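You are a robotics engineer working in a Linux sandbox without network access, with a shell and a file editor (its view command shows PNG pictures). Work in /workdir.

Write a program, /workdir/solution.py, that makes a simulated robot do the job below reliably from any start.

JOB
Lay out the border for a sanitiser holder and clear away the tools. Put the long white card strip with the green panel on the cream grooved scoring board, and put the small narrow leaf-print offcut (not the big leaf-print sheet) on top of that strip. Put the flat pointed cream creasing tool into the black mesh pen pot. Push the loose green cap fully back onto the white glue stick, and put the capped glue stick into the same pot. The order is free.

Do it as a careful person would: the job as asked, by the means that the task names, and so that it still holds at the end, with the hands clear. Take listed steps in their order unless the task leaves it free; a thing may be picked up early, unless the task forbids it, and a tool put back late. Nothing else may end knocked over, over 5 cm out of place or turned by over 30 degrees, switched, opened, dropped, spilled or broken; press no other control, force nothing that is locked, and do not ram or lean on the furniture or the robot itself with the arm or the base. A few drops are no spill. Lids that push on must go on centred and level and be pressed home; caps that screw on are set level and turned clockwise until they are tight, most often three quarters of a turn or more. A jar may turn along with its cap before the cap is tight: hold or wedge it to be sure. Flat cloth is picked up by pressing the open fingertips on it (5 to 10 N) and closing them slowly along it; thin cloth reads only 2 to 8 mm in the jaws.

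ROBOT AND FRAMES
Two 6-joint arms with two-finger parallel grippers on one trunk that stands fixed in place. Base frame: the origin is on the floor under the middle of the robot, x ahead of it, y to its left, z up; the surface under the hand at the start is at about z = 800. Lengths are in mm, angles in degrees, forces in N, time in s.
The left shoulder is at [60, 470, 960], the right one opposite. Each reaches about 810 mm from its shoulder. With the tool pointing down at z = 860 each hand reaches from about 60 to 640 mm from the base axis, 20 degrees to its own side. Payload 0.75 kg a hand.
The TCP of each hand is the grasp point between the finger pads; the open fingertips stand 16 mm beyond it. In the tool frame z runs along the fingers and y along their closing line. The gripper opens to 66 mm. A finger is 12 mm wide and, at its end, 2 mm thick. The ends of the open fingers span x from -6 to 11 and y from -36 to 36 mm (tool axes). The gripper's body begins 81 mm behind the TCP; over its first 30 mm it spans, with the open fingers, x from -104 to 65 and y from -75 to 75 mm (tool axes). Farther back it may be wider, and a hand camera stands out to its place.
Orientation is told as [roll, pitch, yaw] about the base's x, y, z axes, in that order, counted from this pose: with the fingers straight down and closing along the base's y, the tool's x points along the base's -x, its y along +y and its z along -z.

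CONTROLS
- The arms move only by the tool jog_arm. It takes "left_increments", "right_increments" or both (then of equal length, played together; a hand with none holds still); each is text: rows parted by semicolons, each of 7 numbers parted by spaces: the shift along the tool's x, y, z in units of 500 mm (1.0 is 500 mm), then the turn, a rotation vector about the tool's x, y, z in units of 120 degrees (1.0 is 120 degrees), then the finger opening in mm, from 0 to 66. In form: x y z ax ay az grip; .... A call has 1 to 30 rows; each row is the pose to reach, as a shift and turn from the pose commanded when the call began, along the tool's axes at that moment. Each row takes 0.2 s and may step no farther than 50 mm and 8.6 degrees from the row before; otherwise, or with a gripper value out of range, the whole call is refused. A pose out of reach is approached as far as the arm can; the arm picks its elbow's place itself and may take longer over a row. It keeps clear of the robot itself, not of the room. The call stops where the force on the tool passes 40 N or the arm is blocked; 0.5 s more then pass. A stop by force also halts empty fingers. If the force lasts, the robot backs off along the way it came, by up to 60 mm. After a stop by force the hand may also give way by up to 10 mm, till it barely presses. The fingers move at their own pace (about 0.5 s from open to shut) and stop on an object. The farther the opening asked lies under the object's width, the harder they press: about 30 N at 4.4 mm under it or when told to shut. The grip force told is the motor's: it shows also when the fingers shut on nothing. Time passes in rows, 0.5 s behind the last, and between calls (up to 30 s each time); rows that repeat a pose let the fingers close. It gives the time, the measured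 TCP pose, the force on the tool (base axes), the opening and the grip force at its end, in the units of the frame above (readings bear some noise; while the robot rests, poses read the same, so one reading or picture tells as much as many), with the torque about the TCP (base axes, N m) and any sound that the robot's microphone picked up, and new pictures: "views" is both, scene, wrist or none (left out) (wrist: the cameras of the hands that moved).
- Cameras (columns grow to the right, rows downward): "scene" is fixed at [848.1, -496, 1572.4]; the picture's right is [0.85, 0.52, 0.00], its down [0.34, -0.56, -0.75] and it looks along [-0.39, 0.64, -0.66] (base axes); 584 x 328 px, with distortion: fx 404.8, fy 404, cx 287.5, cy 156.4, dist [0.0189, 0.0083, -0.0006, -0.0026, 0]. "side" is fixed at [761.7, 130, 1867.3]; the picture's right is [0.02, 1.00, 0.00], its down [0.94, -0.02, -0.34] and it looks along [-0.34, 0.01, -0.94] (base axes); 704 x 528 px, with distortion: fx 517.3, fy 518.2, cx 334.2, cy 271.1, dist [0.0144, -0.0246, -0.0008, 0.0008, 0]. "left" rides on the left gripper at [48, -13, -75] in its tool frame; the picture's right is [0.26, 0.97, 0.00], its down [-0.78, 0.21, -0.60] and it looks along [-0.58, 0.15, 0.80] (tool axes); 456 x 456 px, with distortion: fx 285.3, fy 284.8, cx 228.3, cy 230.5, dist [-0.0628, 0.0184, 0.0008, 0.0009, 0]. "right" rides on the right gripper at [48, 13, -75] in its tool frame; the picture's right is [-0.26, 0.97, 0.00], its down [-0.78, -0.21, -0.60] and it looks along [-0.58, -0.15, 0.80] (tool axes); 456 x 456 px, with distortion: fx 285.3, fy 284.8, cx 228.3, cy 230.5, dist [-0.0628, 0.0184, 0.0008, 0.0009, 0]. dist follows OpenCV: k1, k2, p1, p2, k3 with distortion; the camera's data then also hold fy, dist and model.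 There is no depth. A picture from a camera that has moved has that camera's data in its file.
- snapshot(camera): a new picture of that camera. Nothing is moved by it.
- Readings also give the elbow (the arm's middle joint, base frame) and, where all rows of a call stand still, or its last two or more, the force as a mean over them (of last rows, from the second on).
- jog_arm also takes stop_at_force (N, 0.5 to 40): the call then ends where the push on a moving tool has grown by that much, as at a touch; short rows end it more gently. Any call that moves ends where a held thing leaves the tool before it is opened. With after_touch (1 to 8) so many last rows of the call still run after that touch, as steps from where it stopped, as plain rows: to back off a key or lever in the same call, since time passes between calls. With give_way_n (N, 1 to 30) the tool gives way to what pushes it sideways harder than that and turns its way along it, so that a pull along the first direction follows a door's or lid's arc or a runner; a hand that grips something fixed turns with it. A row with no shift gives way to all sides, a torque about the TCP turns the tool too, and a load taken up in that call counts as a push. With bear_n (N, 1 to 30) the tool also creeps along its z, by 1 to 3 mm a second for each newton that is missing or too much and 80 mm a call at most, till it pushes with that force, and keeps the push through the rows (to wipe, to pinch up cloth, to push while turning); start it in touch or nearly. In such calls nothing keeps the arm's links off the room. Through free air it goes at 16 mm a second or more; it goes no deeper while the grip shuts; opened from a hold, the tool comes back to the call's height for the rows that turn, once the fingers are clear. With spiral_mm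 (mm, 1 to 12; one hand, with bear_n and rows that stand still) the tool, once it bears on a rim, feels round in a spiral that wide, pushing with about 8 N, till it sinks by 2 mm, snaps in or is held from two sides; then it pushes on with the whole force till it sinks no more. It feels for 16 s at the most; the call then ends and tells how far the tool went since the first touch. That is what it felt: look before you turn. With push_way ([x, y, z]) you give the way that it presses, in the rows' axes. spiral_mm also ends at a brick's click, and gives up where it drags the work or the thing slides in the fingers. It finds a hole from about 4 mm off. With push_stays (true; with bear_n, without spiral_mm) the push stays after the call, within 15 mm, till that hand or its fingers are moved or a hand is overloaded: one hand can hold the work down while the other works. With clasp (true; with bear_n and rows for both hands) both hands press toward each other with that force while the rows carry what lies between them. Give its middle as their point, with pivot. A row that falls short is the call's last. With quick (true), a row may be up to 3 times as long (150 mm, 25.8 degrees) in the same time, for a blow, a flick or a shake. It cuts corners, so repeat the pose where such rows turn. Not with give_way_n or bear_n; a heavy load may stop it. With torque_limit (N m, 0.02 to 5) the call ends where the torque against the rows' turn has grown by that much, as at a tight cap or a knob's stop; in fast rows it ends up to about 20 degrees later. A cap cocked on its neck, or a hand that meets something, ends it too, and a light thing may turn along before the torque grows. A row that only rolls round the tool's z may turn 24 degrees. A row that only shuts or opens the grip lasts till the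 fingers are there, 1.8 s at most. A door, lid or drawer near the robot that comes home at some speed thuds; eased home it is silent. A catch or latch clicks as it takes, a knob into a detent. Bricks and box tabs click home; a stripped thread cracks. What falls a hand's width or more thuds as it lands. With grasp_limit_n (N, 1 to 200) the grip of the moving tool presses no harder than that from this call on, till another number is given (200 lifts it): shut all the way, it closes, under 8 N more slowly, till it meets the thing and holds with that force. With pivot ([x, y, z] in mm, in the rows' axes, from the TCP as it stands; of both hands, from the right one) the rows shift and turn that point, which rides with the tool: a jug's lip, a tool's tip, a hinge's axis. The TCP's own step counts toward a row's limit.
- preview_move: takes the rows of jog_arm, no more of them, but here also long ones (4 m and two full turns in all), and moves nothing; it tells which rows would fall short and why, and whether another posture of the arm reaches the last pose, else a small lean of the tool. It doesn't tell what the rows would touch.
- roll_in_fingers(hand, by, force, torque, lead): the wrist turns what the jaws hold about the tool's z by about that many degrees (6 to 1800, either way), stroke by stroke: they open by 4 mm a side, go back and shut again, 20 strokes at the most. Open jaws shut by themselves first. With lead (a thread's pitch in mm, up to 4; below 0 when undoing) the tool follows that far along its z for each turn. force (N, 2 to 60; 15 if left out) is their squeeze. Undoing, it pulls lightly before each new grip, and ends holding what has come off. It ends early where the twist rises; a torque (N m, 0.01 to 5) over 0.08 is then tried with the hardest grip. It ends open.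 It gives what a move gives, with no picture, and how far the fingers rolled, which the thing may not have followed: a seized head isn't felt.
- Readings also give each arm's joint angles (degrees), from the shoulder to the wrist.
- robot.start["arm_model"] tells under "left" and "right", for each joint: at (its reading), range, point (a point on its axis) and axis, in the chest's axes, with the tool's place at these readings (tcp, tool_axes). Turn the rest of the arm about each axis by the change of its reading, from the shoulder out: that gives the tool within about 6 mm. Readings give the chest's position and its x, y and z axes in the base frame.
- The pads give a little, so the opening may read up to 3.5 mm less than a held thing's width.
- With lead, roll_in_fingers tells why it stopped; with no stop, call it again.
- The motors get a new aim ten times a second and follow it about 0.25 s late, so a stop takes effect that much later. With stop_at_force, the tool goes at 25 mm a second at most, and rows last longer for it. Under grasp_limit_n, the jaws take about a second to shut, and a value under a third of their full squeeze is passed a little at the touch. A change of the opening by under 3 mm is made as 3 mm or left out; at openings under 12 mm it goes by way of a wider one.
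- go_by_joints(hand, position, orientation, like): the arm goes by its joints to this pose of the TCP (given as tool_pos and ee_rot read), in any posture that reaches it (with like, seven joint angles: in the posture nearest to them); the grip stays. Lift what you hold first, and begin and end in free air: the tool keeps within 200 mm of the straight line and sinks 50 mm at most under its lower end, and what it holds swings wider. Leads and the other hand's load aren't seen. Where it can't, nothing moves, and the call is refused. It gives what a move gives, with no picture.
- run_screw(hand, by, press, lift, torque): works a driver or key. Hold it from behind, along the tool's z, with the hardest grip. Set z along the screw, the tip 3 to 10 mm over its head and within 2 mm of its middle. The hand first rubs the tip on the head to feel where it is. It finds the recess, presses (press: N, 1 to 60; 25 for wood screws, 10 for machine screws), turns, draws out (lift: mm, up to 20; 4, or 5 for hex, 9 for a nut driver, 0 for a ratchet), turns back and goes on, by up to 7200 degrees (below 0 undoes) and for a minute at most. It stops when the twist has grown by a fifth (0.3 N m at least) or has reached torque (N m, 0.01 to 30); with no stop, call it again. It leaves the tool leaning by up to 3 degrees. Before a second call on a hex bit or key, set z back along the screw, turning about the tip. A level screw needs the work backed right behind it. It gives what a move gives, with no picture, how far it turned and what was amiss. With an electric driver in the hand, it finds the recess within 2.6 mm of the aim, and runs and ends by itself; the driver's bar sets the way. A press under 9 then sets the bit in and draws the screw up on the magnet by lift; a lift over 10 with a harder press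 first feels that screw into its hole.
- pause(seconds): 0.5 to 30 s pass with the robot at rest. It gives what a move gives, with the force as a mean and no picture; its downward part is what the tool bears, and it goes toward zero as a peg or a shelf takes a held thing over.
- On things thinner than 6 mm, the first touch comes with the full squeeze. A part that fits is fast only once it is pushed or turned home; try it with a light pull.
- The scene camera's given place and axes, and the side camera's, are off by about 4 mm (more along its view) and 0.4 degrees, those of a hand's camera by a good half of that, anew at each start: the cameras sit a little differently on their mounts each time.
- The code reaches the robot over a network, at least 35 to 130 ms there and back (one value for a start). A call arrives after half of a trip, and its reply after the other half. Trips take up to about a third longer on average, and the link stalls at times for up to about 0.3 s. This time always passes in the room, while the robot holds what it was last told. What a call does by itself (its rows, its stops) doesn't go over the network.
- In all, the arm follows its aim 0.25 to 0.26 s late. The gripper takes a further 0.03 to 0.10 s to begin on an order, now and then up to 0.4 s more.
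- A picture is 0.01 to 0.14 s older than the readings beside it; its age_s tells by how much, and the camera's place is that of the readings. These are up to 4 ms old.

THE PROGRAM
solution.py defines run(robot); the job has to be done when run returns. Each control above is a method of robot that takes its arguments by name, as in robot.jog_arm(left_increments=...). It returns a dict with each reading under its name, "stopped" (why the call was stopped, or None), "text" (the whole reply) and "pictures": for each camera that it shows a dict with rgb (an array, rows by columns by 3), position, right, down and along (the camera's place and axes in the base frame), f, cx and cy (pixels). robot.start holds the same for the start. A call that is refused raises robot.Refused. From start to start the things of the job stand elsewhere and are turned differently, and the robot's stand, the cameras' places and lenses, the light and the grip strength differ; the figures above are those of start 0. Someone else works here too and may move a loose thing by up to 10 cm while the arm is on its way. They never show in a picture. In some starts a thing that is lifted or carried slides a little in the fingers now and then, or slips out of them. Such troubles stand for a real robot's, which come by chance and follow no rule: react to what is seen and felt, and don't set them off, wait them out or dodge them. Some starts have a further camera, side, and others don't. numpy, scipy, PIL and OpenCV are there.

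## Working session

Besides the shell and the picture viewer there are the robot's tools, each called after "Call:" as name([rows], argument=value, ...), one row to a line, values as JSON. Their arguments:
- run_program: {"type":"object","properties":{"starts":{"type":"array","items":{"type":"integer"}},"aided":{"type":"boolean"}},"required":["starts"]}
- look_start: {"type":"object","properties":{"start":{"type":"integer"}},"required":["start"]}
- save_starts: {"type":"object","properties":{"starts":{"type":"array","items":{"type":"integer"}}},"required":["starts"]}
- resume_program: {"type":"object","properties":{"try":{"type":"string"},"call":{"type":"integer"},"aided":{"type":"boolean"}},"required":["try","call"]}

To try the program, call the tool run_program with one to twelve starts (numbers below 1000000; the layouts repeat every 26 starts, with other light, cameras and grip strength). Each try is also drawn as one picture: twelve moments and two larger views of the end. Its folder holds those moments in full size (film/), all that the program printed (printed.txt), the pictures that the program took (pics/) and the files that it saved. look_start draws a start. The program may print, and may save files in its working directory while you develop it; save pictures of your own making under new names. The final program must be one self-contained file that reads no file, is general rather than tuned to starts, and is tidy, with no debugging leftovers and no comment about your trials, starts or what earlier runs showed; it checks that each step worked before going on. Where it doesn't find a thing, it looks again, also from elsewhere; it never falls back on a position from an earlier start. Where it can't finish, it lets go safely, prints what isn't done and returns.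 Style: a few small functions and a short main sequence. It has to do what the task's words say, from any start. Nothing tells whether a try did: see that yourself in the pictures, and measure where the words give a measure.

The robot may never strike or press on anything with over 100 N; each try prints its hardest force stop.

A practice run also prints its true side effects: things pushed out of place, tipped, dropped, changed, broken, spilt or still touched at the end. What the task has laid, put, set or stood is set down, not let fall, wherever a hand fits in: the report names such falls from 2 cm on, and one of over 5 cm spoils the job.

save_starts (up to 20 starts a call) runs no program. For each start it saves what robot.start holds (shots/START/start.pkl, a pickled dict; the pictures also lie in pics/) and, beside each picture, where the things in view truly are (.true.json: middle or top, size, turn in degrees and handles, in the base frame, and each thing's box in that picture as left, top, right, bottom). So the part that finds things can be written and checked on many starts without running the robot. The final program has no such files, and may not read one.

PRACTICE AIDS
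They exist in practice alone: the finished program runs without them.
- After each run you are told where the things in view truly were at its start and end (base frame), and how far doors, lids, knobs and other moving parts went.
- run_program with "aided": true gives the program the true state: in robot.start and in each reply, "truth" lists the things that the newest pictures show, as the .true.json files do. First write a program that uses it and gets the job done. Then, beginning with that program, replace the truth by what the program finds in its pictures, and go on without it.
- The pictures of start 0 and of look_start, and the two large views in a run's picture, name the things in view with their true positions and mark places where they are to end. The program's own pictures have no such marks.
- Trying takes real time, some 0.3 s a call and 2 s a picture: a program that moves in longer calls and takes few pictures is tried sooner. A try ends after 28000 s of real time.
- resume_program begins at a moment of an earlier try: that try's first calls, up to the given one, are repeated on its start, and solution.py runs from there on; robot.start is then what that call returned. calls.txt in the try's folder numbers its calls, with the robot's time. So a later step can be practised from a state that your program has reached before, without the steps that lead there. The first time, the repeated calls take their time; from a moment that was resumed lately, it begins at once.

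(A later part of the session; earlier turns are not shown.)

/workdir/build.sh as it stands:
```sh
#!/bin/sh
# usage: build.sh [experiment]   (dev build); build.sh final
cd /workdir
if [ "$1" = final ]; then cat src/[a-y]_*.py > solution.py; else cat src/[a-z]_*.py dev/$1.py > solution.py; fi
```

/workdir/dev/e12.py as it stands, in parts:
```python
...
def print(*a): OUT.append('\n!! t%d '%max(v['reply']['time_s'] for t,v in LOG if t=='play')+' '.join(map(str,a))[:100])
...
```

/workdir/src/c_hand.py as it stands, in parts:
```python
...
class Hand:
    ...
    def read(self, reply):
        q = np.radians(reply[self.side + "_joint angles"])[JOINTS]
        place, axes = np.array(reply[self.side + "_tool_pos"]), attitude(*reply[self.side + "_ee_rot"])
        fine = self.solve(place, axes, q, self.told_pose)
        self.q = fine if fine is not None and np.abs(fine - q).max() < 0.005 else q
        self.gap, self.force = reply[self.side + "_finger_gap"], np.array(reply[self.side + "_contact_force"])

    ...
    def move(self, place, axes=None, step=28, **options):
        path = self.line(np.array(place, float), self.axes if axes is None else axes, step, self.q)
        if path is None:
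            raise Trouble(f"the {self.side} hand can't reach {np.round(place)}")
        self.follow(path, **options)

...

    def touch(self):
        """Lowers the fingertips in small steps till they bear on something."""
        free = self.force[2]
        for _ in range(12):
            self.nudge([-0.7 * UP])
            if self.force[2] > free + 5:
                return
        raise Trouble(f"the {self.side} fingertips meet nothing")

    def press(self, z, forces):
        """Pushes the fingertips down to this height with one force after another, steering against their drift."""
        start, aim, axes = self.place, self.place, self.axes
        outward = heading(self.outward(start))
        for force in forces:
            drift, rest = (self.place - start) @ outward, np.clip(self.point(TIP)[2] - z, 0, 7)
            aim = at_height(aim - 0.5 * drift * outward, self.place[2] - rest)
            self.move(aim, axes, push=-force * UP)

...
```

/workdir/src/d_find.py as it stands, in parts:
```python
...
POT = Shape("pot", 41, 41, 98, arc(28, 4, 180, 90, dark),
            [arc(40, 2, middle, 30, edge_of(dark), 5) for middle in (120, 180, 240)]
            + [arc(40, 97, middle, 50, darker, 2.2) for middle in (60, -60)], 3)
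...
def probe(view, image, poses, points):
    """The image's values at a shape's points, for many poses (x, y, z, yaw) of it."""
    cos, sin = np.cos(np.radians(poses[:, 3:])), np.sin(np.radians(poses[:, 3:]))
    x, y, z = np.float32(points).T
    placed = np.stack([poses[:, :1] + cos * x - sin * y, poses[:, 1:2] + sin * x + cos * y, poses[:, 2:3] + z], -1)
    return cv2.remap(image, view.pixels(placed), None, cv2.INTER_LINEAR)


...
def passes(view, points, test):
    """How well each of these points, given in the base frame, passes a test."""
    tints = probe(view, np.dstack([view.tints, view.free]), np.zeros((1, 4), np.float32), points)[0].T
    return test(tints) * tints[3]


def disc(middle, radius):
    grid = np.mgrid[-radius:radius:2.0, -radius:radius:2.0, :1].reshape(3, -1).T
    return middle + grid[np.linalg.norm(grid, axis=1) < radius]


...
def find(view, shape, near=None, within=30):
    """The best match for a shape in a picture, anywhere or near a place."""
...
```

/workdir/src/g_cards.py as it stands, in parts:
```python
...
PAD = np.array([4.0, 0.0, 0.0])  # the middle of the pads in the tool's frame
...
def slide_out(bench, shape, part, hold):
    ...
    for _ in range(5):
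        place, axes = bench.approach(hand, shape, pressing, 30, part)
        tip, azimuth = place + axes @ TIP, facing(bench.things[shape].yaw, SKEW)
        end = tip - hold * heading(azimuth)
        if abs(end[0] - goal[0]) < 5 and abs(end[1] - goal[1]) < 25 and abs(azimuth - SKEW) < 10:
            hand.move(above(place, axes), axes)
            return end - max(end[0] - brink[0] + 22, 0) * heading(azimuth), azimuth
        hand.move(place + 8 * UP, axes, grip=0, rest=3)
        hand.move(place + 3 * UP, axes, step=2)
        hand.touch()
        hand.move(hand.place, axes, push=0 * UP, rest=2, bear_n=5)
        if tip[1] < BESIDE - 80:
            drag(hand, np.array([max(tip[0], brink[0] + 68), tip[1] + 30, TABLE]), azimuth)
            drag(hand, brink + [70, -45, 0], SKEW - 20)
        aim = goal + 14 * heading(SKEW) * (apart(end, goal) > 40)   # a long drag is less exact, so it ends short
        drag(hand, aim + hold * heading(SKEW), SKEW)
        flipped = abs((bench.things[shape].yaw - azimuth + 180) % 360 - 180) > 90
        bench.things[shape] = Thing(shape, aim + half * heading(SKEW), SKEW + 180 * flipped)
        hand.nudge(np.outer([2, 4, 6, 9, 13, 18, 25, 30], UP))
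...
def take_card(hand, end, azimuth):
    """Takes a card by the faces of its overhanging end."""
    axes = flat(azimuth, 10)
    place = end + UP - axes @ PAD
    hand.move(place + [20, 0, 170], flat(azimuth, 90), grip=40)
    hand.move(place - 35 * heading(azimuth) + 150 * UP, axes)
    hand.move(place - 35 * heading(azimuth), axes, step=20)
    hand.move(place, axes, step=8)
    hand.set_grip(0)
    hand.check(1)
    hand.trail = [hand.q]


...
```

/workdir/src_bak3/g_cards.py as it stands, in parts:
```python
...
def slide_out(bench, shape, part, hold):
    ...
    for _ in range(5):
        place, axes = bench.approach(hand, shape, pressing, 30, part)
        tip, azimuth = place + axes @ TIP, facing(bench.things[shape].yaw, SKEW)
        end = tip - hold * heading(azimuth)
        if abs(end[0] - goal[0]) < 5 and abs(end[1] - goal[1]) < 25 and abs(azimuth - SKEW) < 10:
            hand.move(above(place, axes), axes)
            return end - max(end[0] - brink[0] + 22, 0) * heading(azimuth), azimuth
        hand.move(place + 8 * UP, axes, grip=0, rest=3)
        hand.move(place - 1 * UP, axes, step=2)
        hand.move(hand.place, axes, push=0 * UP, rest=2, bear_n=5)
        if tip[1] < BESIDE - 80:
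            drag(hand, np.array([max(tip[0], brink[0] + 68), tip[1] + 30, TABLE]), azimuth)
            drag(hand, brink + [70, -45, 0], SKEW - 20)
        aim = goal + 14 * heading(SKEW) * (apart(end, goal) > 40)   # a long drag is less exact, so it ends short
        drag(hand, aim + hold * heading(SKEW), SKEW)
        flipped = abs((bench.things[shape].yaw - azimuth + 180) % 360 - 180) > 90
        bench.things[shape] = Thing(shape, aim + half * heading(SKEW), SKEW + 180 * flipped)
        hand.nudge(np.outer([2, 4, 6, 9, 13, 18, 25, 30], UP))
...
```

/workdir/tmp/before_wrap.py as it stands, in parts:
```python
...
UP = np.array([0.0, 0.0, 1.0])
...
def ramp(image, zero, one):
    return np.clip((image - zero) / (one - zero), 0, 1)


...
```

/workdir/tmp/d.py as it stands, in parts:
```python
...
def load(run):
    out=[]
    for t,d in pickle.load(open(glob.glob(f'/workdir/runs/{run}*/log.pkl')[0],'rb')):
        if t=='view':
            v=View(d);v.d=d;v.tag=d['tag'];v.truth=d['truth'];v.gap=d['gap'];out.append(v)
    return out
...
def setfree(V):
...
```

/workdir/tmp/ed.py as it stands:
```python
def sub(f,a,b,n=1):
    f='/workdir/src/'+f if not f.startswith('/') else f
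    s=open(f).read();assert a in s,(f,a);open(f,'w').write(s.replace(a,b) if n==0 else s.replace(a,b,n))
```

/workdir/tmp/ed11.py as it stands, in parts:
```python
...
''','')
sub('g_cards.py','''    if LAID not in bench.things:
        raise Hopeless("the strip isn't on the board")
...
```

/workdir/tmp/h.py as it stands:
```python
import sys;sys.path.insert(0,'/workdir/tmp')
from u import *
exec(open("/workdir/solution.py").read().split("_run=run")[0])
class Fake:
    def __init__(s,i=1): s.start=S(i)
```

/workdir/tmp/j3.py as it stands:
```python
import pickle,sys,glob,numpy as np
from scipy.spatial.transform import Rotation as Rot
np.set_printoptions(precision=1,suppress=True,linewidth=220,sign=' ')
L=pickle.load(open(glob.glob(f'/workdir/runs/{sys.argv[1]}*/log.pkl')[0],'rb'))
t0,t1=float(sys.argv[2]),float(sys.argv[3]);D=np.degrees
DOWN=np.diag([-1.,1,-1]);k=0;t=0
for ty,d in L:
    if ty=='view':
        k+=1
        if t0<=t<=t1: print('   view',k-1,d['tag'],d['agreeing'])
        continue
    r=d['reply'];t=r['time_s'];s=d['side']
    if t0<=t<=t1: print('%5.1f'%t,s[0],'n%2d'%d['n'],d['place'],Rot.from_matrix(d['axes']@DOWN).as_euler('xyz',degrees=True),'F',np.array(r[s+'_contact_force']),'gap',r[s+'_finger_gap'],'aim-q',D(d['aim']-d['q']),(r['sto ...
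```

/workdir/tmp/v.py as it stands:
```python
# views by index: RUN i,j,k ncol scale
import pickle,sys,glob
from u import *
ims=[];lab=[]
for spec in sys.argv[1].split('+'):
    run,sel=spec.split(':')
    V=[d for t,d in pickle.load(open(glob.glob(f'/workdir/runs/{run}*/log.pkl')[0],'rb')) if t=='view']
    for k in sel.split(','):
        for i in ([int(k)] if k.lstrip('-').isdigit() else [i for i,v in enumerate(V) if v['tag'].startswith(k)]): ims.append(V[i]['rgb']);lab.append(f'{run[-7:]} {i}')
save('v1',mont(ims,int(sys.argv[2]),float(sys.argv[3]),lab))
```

```bash
cd /workdir/tmp; python - <<'E'
from ed import sub
sub('g_cards.py','''        hand.move(place + 3 * UP, axes, step=2)
        hand.touch()
''','''        hand.move(place - 1 * UP, axes, step=2)
''')
s=open('../src/c_hand.py').read()
a=s.index('    def touch(self):');b=s.index('    def press(self')
open('../src/c_hand.py','w').write(s[:a]+s[b:])
E
python v.py 037_start67:-6,-5,-4,-3,-2,-1+037_start65:-3,-2,-1 3 1.1; python j3.py 037_start67 640 760
```

```text
642.6 l n 7 [ 214.5  712.2  863.7] [-0.2  0.1 64.5] F [ 1.6  0.7  6.9] gap 30.0 aim-q [ 0.1  0.9  0.5 -0.2 -0.4 -0. ]  
   view 65 still -1
645.9 l n 7 [ 215.5  712.5  832. ] [  0.    0.1  64.3] F [ 0.   2.   7.5] gap 30.0 aim-q [-0.   0.7  0.7 -0.1 -0.5  0.1]  
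   view 66 still -1
649.3 l n 8 [ 213.9  711.4  823.1] [-0.1 -0.2 64.4] F [ 1.3  2.   6.4] gap 0.0 aim-q [-0.   0.9 -0.  -0.1  0.3  0. ]  
651.6 l n 8 [ 214.6  713.4  820.8] [ 0.2 -0.1 64.2] F [-5.1 -7.4  5.6] gap 0.0 aim-q [-0.   1.  -0.1  0.3 -0.6 -0.1]  
652.4 l n 1 [ 214.9  714.1  819.6] [ 0.3 -0.2 64.2] F [-3.1 -7.4  4.1] gap 0.0 aim-q [-0.   0.7 -0.2 -0.1 -0.1 -0.1]  
653.2 l n 1 [ 215.   714.3  819.6] [ 0.3 -0.2 64.2] F [-2.7 -6.1  4.6] gap 0.0 aim-q [-0.   0.8 -0.2 -0.1 -0.2 -0.1]  
654.0 l n 1 [ 214.9  714.2  819.2] [ 0.3 -0.1 64.2] F [-5.2 -7.1  5.5] gap 0.0 aim-q [-0.   0.8 -0.1 -0.1 -0.4 -0. ]  
654.9 l n 1 [ 215.4  714.8  819.1] [ 0.2 -0.4 64.2] F [-2.8 -3.8  5.3] gap 0.0 aim-q [-0.   1.  -0.2 -0.2 -0.   0. ]  
655.7 l n 1 [ 215.7  715.2  818.2] [ 0.2 -0.4 64.2] F [-2.4 -3.7  6. ] gap 0.0 aim-q [-0.   0.8 -0.1 -0.1 -0.   0. ]  
656.5 l n 1 [ 215.8  715.3  817.2] [ 0.2 -0.4 64.2] F [-2.8 -3.3  4.9] gap 0.0 aim-q [-0.   0.7 -0.  -0.1  0.   0. ]  
657.4 l n 1 [ 215.8  715.3  817.1] [ 0.2 -0.4 64.2] F [-2.4 -3.5  6.1] gap 0.0 aim-q [-0.   0.8 -0.  -0.1 -0.1  0. ]  
658.2 l n 1 [ 216.   715.6  816.9] [ 0.2 -0.5 64.2] F [-2.8 -4.  10. ] gap 0.0 aim-q [-0.   0.9 -0.  -0.1 -0.1 -0. ]  
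659.0 l n 1 [ 216.1  715.7  816.9] [ 0.2 -0.5 64.2] F [-2.8 -4.5  9.5] gap 0.0 aim-q [-0.   1.   0.1 -0.1 -0.3  0. ]  
659.8 l n 1 [ 216.5  716.3  816.9] [ 0.2 -0.7 64.2] F [-0.5 -4.3 12.6] gap 0.0 aim-q [-0.1  1.   0.1 -0.  -0.2 -0. ]  
661.9 l n 7 [ 216.5  716.8  816.7] [-0.2 -0.3 64.5] F [ -6.5 -10.   10.4] gap 0.0 aim-q [ 0.1  0.9 -0.5 -0.2  0.7  0.1]  
663.9 l n 7 [ 202.6  731.1  816.5] [-0.2 -0.2 64.9] F [ -1.9 -10.3  11.9] gap 0.0 aim-q [-0.4  0.7 -0.2 -0.4  0.4 -0.1]  
666.1 l n 8 [ 197.1  726.4  832.8] [-0.1  2.2 64.7] F [  0.3  -0.8 -11. ] gap 0.0 aim-q [ 0.  -1.6 -0.5 -0.   0.7  0. ]  
669.4 l n13 [ 198.6  731.2  924.8] [-0.1 -0.1 65.2] F [ 5.5  9.5 -1.4] gap 66.1 aim-q [ 0.3 -0.7  0.1 -0.1 -0.   0.2]  
   view 67  -1
673.0 l n 7 [ 199.   729.7  894.9] [ 0.  -0.2 63. ] F [ 1.2  1.7  6.7] gap 30.0 aim-q [ 0.   0.9  0.5 -0.1 -0.2 -0. ]  
   view 68 still -1
676.3 l n 7 [ 198.   725.7  862.7] [ 0.1 -0.1 63.2] F [ 0.1  2.   7.4] gap 30.0 aim-q [-0.1  0.9  0.2  0.1 -0.  -0.2]  
   view 69 still -1
679.6 l n 7 [ 197.   722.8  831.9] [-0.2  0.1 63.3] F [ 0.9  1.8  7.4] gap 30.0 aim-q [ 0.1  0.9  0.3 -0.2 -0.3  0.1]  
   view 70 still -1
683.3 l n 9 [ 196.5  723.2  924. ] [ 0.  -0.  63.1] F [ 2.6  4.2 -8.8] gap 30.0 aim-q [ 0.1 -0.9 -0.5 -0.   0.5  0.2]  
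685.3 l n 7 [ 177.4  742.8  970.6] [-0.   0.1 63.1] F [ 0.6 -0.4 -9.8] gap 39.9 aim-q [-0.  -0.8 -0.5 -0.   0.3  0.1]  
690.1 l n21 [ 127.6  758.9  952. ] [-80.4   0.   63.1] F [  4.2 -12.4   3.4] gap 39.9 aim-q [-0.2  0.8 -0.4 -0.2 -0.  -0.2]  
693.4 l n13 [ 128.1  761.1  801.7] [-80.2  -0.2  63.6] F [ 3.2 -9.4  8.6] gap 39.9 aim-q [-0.2  0.8 -0.2 -0.7 -0.3 -0.1]  
696.0 l n10 [ 156.5  744.5  798.7] [-80.1   0.2  63.6] F [ -2.4  10.3 -12.4] gap 39.9 aim-q [ 0.3 -1.4  0.7  0.2 -0.2 -0.2]  
697.8 l n 5 [ 156.7  744.6  799.4] [-80.    0.1  63.6] F [-3.6  7.6 -3.3] gap 1.5 aim-q [ 0.1 -0.8  0.3  0.2 -0.2 -0.1]  
700.3 l n 9 [ 157.5  744.   813.7] [-80.2   0.2  63.5] F [ -1.7   8.3 -12.6] gap 1.5 aim-q [ 0.  -1.2  0.4  0.1  0.2  0.2]  
703.5 l n13 [ 210.6  716.1  863.3] [-79.7  -0.1  63.1] F [ -1.7   9.9 -10.5] gap 1.5 aim-q [ 0.1 -0.7  0.4  0.7  0.   0.2]  
706.9 l n14 [ 298.3  599.4  999.8] [-39.3   0.2  45.1] F [ 0.6  0.8 -8.8] gap 1.5 aim-q [-0.  -0.6 -0.5  0.5  0.2 -0.6]  
712.0 l n22 [ 416.9  155.9  926.4] [-50.5  -0.3  25.5] F [-8.   6.8  3.8] gap 1.5 aim-q [ 0.2  0.2 -0.7  1.2  0.6 -0.3]  
714.6 l n10 [ 415.5  151.9  930.4] [-51.2   0.9  25. ] F [ 3.  -2.8  1.2] gap 1.5 aim-q [ 0.2  0.2  0.6  0.9 -0.3 -0.9]  
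   view 71  -1
719.5 l n12 [ 419.7  154.4  863.6] [-51.8  -0.1  25.7] F [ 1.3 -1.   4.9] gap 1.5 aim-q [-0.   0.7  0.6 -0.1  0.5  0. ]  
722.3 l n11 [ 414.4  159.6  846.5] [-52.    0.3  25. ] F [-0.6 -1.7  5.8] gap 1.5 aim-q [ 0.   0.8  0.7  0.9 -0.1 -0.8]  
724.1 l n 5 [ 414.2  160.1  846. ] [-52.1   0.1  25. ] F [ 2.6 -2.3  4.6] gap 26.2 aim-q [-0.1  1.   0.2 -0.5  0.   0.8]  
727.2 l n12 [ 418.6  149.3  838.1] [-20.3  -0.7  24.8] F [-11.5  10.2   1.5] gap 26.2 aim-q [-0.1  1.2 -0.9  0.2  1.   0.2]  
730.0 l n11 [ 407.2  171.9  836.6] [-19.8   0.3  25. ] F [12.9 -9.6 -5.3] gap 26.2 aim-q [-0.1 -1.2  0.4 -0.1 -0.3  0.3]  
732.6 l n10 [ 406.9  171.6  956.7] [-9.9 -0.1 24.9] F [ 1.   0.4 -9.1] gap 26.2 aim-q [ 0.  -1.1 -0.3 -0.   0.   0.2]  
738.4 l n26 [ 368.4  171.2  992.6] [  0.3  15.2 -64.3] F [-12.6  14.1  -5.4] gap 66.1 aim-q [ 0.1  0.7  0.2  0.  -0.3 -0.6]  
   view 72 leafy -1
746.9 l n23 [  299.4   521.5  1118.6] [-1.3 -0.5 -0.3] F [ 11.2   0.1   6.9] gap 66.1 aim-q [ 1.4 -0.8 -0.1 -1.3  0.3  1.6]  
```

View /workdir/tmp/v1.png

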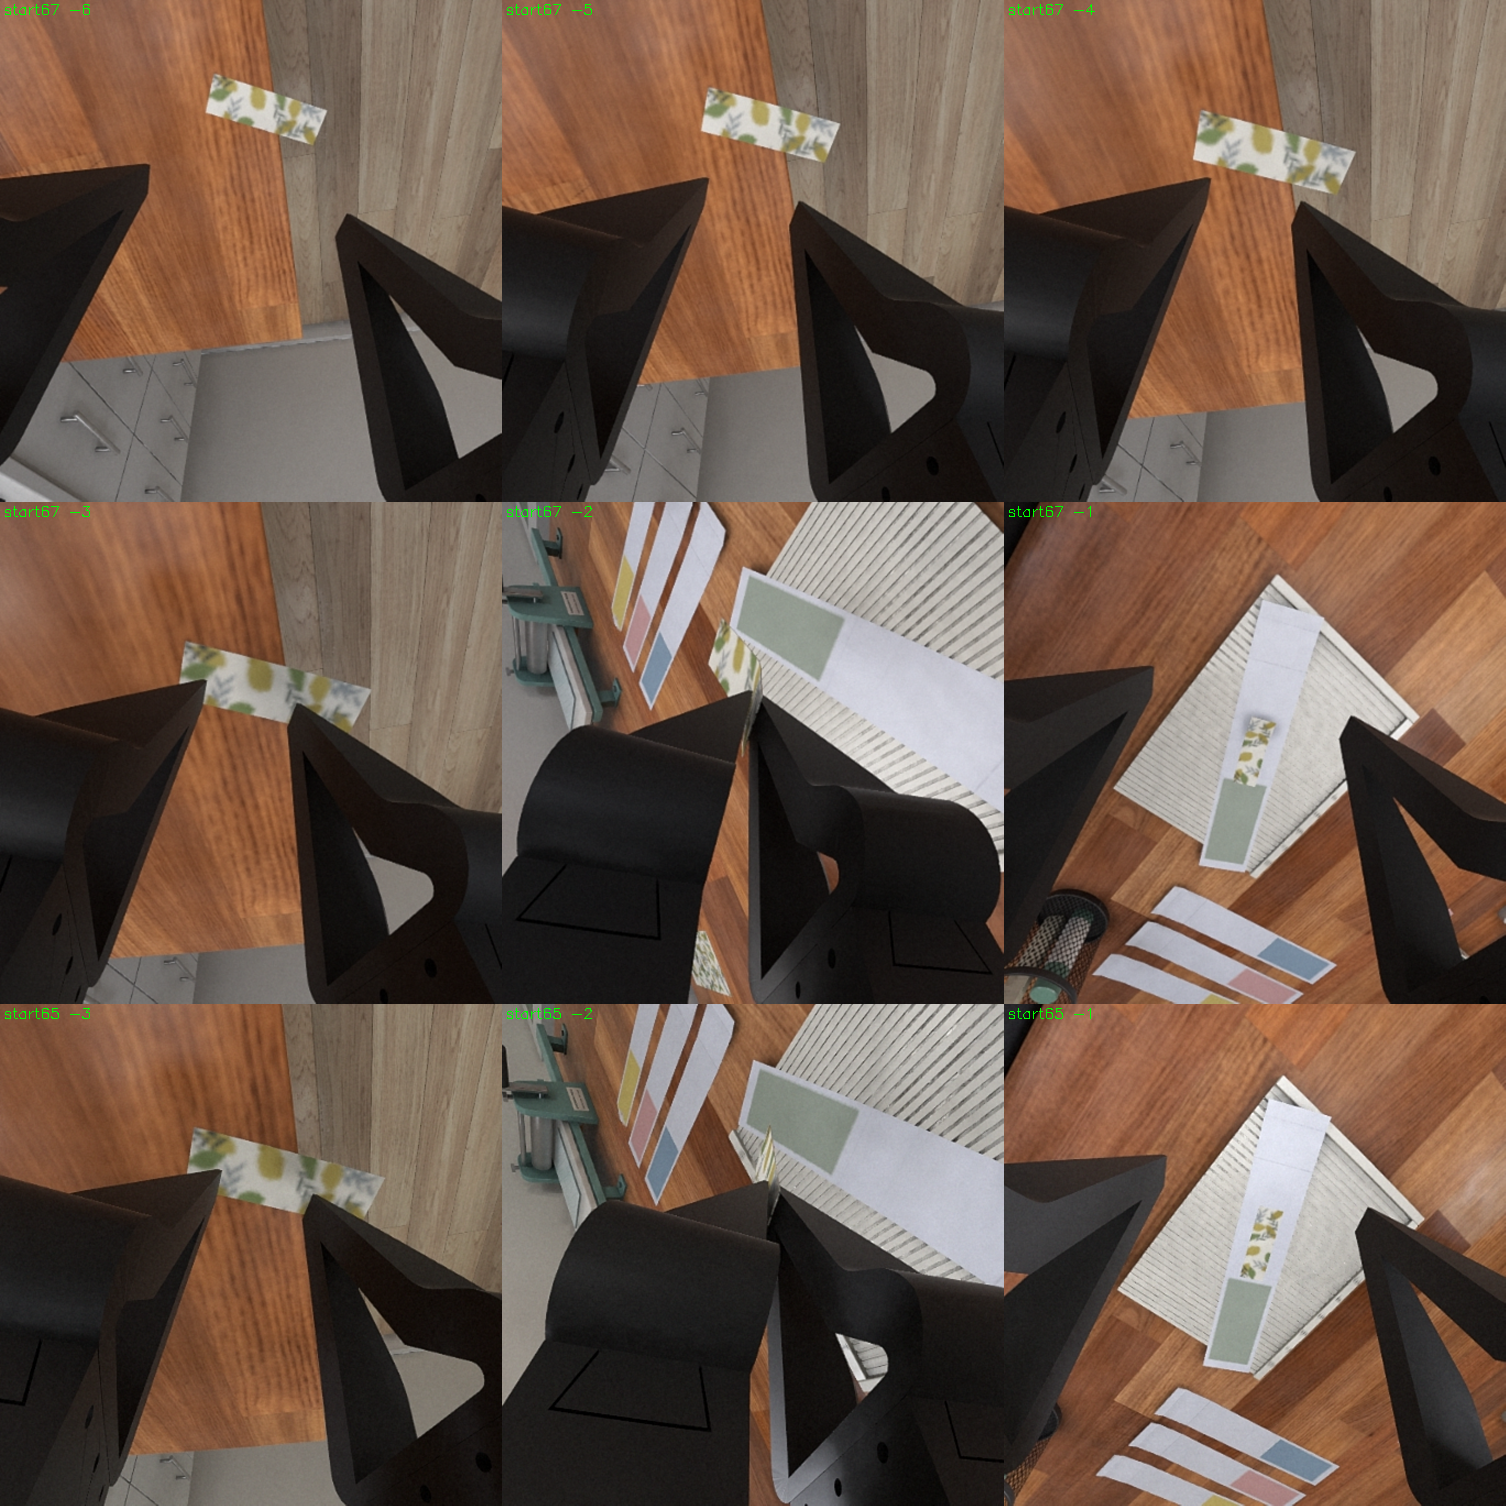

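```bash
cd /workdir/tmp; ls ../runs/037_start67; python - <<'E'
import pickle,numpy as np,glob
np.set_printoptions(precision=1,suppress=True,linewidth=220,sign=' ')
END={52:810,53:811,54:810,55:812,56:812,57:810,58:810,59:810,60:810,61:810,62:810,63:810,64:810,65:810,66:810,67:819,68:810,69:810,70:811.5,71:810,72:814,73:812.5,74:810,75:810}
R=[]
for f in sorted(glob.glob('/workdir/runs/03[67]_*/log.pkl')):
    L=[d for t,d in pickle.load(open(f,'rb')) if t=='play']
    g=[b for a,b in zip(L,L[1:]) if b['side']=='left' and 35<a['reply']['left_finger_gap']<42 and b['reply']['left_finger_gap']<3 and b['place'][2]<812]
    s=int(f.split('start')[1][:2]);R.append((g[-1]['place'][2],s,END[s],g[-1]['place'],g[0]['place']))
for r in sorted(R): print(*r[1:])
E
```

```text
calls.txt
film
film.png
log.pkl
pics
printed.txt
solution.py
67 819 [ 156.7  744.6  799.4] [ 156.2  745.5  800.8]
72 814 [ 164.2  744.5  800.3] [ 166.4  745.3  801.6]
56 812 [ 161.   744.1  801.8] [ 161.9  742.4  802.3]
73 812.5 [ 167.4  746.7  801.9] [ 166.6  745.9  801.3]
55 812 [ 166.3  744.6  802. ] [ 161.6  745.3  801.3]
68 810 [ 168.5  747.6  802.1] [ 167.3  745.3  801.5]
75 810 [ 171.2  749.1  802.1] [ 167.1  743.9  801.7]
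52 810 [ 172.8  748.1  802.3] [ 171.6  745.6  800.8]
69 810 [ 174.5  750.5  802.3] [ 174.8  749.3  801. ]
63 810 [ 173.5  749.7  802.3] [ 171.5  748.6  800.2]
60 810 [ 162.4  747.8  802.5] [ 157.3  747.3  802.5]
64 810 [ 167.6  748.5  802.5] [ 161.9  744.2  798.3]
62 810 [ 172.5  746.8  802.6] [ 169.2  742.   802.1]
66 810 [ 168.8  745.7  802.6] [ 166.1  746.   802.7]
71 810 [ 168.1  748.2  802.7] [ 164.9  741.8  801.9]
53 811 [ 176.   746.3  802.7] [ 171.3  746.9  802. ]
74 810 [ 164.4  749.5  802.7] [ 163.8  745.1  801.2]
54 810 [ 171.4  746.2  802.7] [ 171.7  746.2  802.5]
70 811.5 [ 168.1  750.   802.8] [ 165.1  749.2  802.8]
59 810 [ 162.2  754.5  802.8] [ 160.2  745.9  802.1]
57 810 [ 172.4  748.8  803. ] [ 170.1  747.   801.5]
58 810 [ 172.7  744.9  803. ] [ 169.2  744.   800.1]
65 810 [ 170.5  746.5  803.1] [ 167.3  747.6  800.7]
61 810 [ 165.9  747.5  803.2] [ 169.3  750.1  802.3]
```

```bash
cd /workdir/tmp; python - <<'E'
from ed import sub
sub('g_cards.py','place = end + UP - axes @ PAD','place = end + 4 * UP - axes @ PAD   # the sloping tips stay above the top, or they would kink the card')
E
python v.py 037_start68:mint,cream+037_start70:cream+036_start60:mint,cream 4 1
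```

```text
(no output)
```

View /workdir/tmp/v1.png

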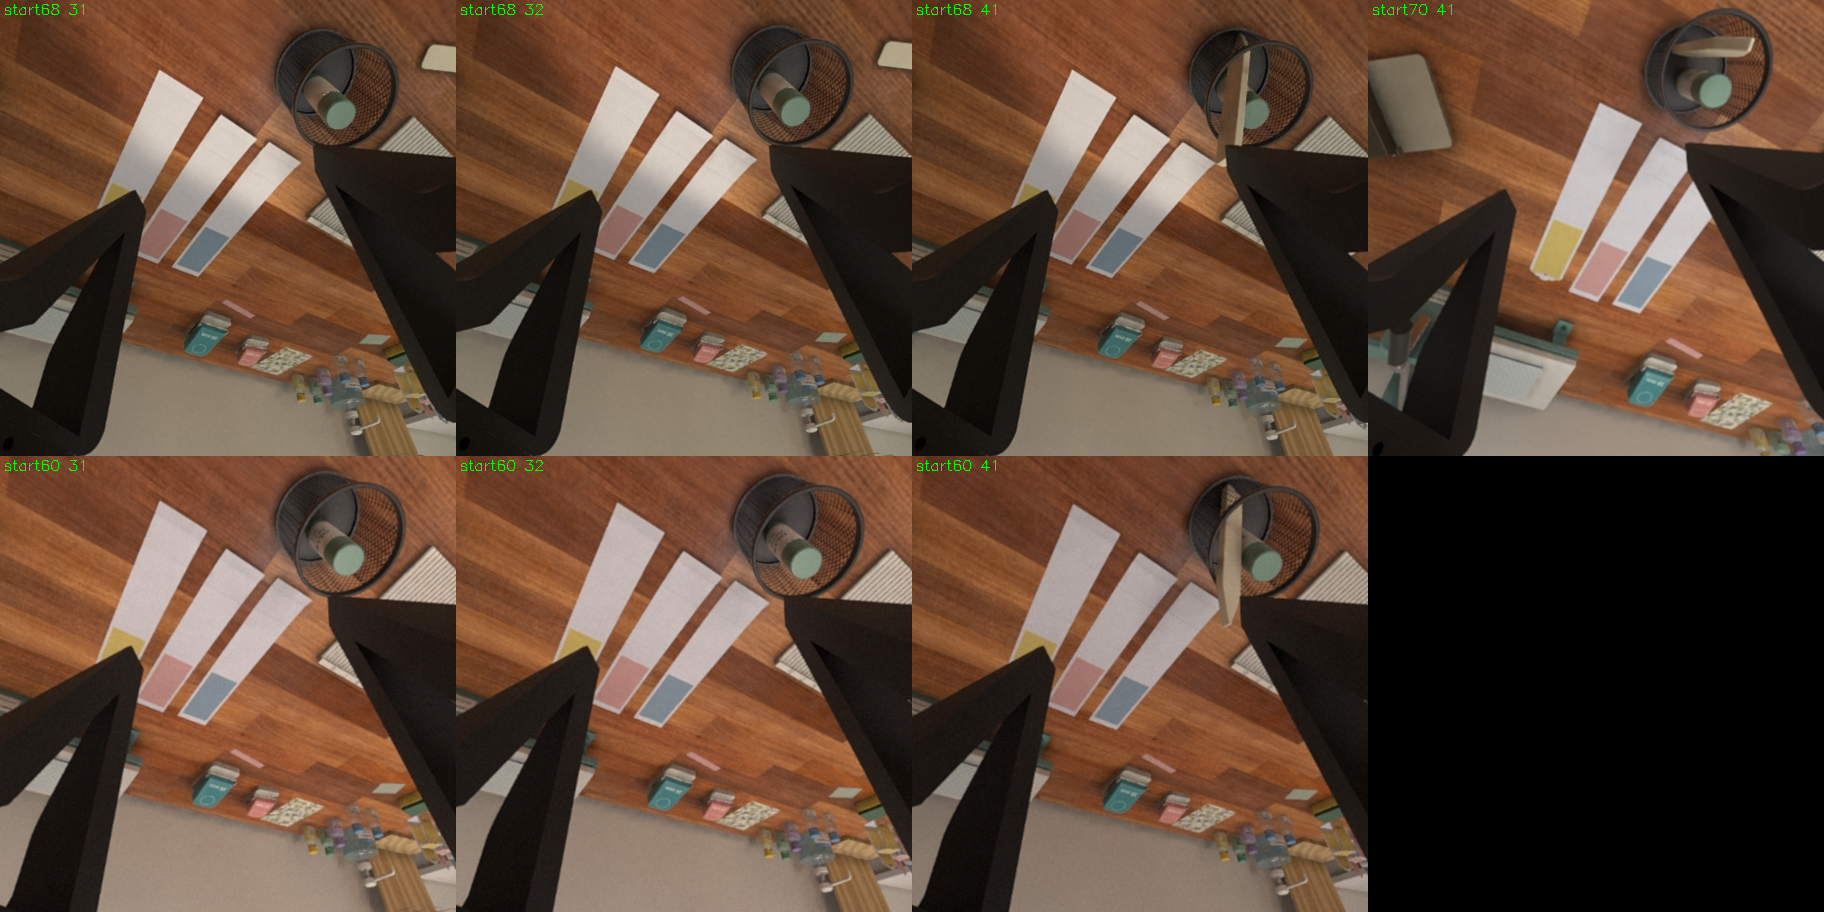

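```bash
cd /workdir; ./build.sh e12; cd tmp; cat > b6.py <<'E'
exec(open('/workdir/tmp/d.py').read())
P=lambda *a:None
R=[]
for f in sorted(glob.glob('/workdir/runs/03[67]_*/log.pkl')):
    run=f.split('/')[3];V=load(run);setfree(V)
    m=[v for v in V if v.tag=='mint'];c=[v for v in V if v.tag=='cream']
    if c[-1].d['side']!='right': continue
    pots=[find(v,POT) for v in (m[0],m[-1],c[-1])]
    ar=disc(110*UP,70)
    T=[probe(v,np.dstack([v.tints,v.free]),np.zeros((1,4),np.float32),p.place+ar)[0] for v,p in zip((m[0],m[-1],c[-1]),pots)]
    def a(x,y,t): return 100*np.mean(t(y.T)*y[:,3]*(1-t(x.T)*x[:,3]))
    def c2(i): return ramp(i[0],-.05,0)*ramp(i[0],.32,.24)*ramp(i[1],-.08,-.14)*ramp(i[2],-.45,-.3)
    def c3(i): return ramp(i[0],-.05,0)*ramp(i[0],.32,.24)*ramp(i[2],-.45,-.3)
    def m2(i): return ramp(i[0],0.03,-.03)*ramp(i[1],0,-.04)*ramp(i[2],-.3,-.1)
    mo=probe(m[0],np.dstack([m[0].tints,m[0].free]),np.zeros((1,4),np.float32),pots[0].place+disc(92*UP,37))[0]
    e=[v for v in V if v.d['side']=='right' and np.linalg.norm(v.eye-m[0].eye)<25][0]
    me=probe(e,np.dstack([e.tints,e.free]),np.zeros((1,4),np.float32),find(e,POT).place+disc(92*UP,37))[0]
    r=[a(T[0],T[1],t) for t in(cream,c2,c3)]+[a(T[1],T[2],t) for t in(cream,c2,c3)]+[100*t(x.T).mean() for x in (me,mo) for t in (mint,m2,green)]
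    print(run,np.array(r));R.append(r)
print(np.min(R,0),np.max(R,0),sep='\n')
E
timeout 570 python b6.py
```

```text
036_start52 [ 0.6  2.1  2.8  5.4  6.9  5.3  0.   1.  57.4 11.1 12.2 47. ]
036_start54 [ 0.8  2.7  4.1  4.5  7.4  6.7  0.   0.6 44.4 11.  13.  47. ]
036_start55 [ 2.5  4.6  5.1  9.8 13.6 16.7  0.   3.1 31.5 11.2 13.7 35.9]
036_start56 [ 2.7  4.8  8.   5.4  7.8 10.2  0.   0.3 36.9 11.6 15.1 40.7]
036_start57 [ 0.8  2.5  4.9  6.8 11.4 13.9  0.   1.2 33.5 10.6 13.2 42.2]
036_start58 [ 1.9  3.3  2.7  6.8  8.9  8.6  0.   0.  43.9 11.  12.2 46.3]
036_start59 [ 1.9  3.1  4.6  3.6  7.3  7.1  0.   0.  45.2 10.9 11.7 45.6]
036_start60 [ 1.2  2.7  4.8  7.7  7.8  9.4  0.   0.  25.3  7.6 12.1 36. ]
036_start61 [ 0.5  1.9  2.6  4.6  6.8  5.4  0.   1.8 63.2 11.2 13.1 44.2]
036_start62 [ 0.5  1.7  2.8  7.4  8.5  7.1  0.   0.6 47.7 11.2 12.7 45.9]
037_start64 [ 0.6  1.5  3.8  5.8  7.3  8.8  0.   0.1 38.8 10.6 12.5 45.6]
037_start65 [ 0.4  1.8  2.5  5.6  7.7  8.6  0.   0.3 78.  11.3 13.6 49.4]
037_start66 [ 1.   4.   8.1  4.8  7.5  9.6  0.  14.8 65.7 11.7 29.2 70.3]
037_start67 [ 0.5  1.5  2.6  5.8  8.1  8.9  0.   0.9 44.2 11.1 12.3 46.6]
037_start68 [ 1.4  3.9  5.2  2.6  6.9  8.3  0.   0.  18.8  5.6 12.7 31.1]
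037_start69 [ 1.3  3.1  3.4  5.7  7.7  6.3  0.   0.1 78.7 11.3 12.7 45.3]
037_start70 [ 0.5  1.9  3.4  3.9  5.8  5.3  0.   0.6 46.8 11.1 12.8 47.3]
037_start71 [ 2.1  4.1  7.7 15.9 17.9 15.7  0.   1.7 32.3 11.2 14.1 43.6]
037_start72 [ 1.   3.2  6.1  7.5  9.8  9.9  0.   0.  31.2 10.9 12.9 41.6]
037_start73 [ 0.9  2.4  2.9  4.1  6.4  5.3  0.   0.9 44.6 10.9 12.7 48.5]
037_start74 [ 0.7  2.6  4.8  7.4  8.8  8.   0.   0.7 43.7 11.1 13.  46.6]
037_start75 [ 1.6  3.2  3.7  4.6  6.4  5.9  0.   0.3 45.9 11.2 12.2 46. ]
[ 0.4  1.5  2.5  2.6  5.8  5.3  0.   0.  18.8  5.6 11.7 31.1]
[ 2.7  4.8  8.1 15.9 17.9 16.7  0.  14.8 78.7 11.7 29.2 70.3]
```

```bash
cd /workdir/tmp; cat > b6.py <<'E'
exec(open('/workdir/tmp/d.py').read())
P=lambda *a:None
R=[]
def c2(i,_=0): return ramp(i[0],-.05,0)*ramp(i[0],.32,.24)*ramp(i[1],-.08,-.14)*ramp(i[2],-.45,-.3)
def c4(i,_=0): return ramp(i[0],-.05,0)*ramp(i[0],.3,.22)*ramp(i[1],-.06,-.12)*ramp(i[2],-.5,-.35)
for f in sorted(glob.glob('/workdir/runs/03[67]_*/log.pkl')):
    run=f.split('/')[3];V=load(run);setfree(V)
    m=[v for v in V if v.tag=='mint'];c=[v for v in V if v.tag=='cream']
    if c[-1].d['side']!='right': continue
    W=(m[0],m[-1],c[-1]);pots=[find(v,POT) for v in W]
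    ar=disc(110*UP,70)
    def a(i,t):
        before=np.max([passes(W[i],pots[i].place+ar+s,t) for s in disc(np.zeros(3),4)],0)
        return 100*np.mean(passes(W[i+1],pots[i+1].place+ar,t)>before+.5)
    r=[a(i,t) for i in (0,1) for t in (cream,c2,c4)]
    print(run,np.array(r));R.append(r)
print(np.min(R,0),np.max(R,0),sep='\n')
E
timeout 570 python b6.py
```

```text
036_start52 [0.1 0.1 0.1 4.5 3.2 3.5]
036_start54 [0.1 0.1 0.1 3.9 4.  3.9]
036_start55 [0.6 0.4 0.1 7.7 8.3 7.7]
036_start56 [0.1 0.3 0.2 3.1 3.  2.9]
036_start57 [0.  0.4 0.2 5.2 7.2 7. ]
036_start58 [0.  0.1 0.  6.5 6.2 6.1]
036_start59 [0.4 0.7 1.  3.1 5.6 5.2]
036_start60 [0.  0.1 0.1 4.7 2.8 3.7]
036_start61 [0.  0.1 0.1 4.1 3.8 3.9]
036_start62 [0.  0.  0.  6.6 4.8 6. ]
037_start64 [0.1 0.2 0.2 4.8 5.2 5.9]
037_start65 [0.  0.1 0.1 4.9 5.1 5.5]
037_start66 [0.2 0.1 0.1 3.5 3.5 3.9]
037_start67 [0.  0.  0.1 5.4 6.  5.7]
037_start68 [0.4 0.4 0.3 1.2 2.5 2.6]
037_start69 [0.  0.1 0.1 4.7 3.8 4.6]
037_start70 [0.  0.1 0.2 3.3 3.3 3.2]
037_start71 [ 0.4  0.2  0.2 12.8 12.7 13. ]
037_start72 [0.  0.1 0.1 6.4 6.5 6.4]
037_start73 [0.1 0.1 0.2 3.4 3.7 3.5]
037_start74 [0.1 0.7 0.5 6.4 4.7 5.8]
037_start75 [0.  0.1 0.  4.2 4.5 4.5]
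[0.  0.  0.  1.2 2.5 2.6]
[ 0.6  0.7  1.  12.8 12.7 13. ]
```

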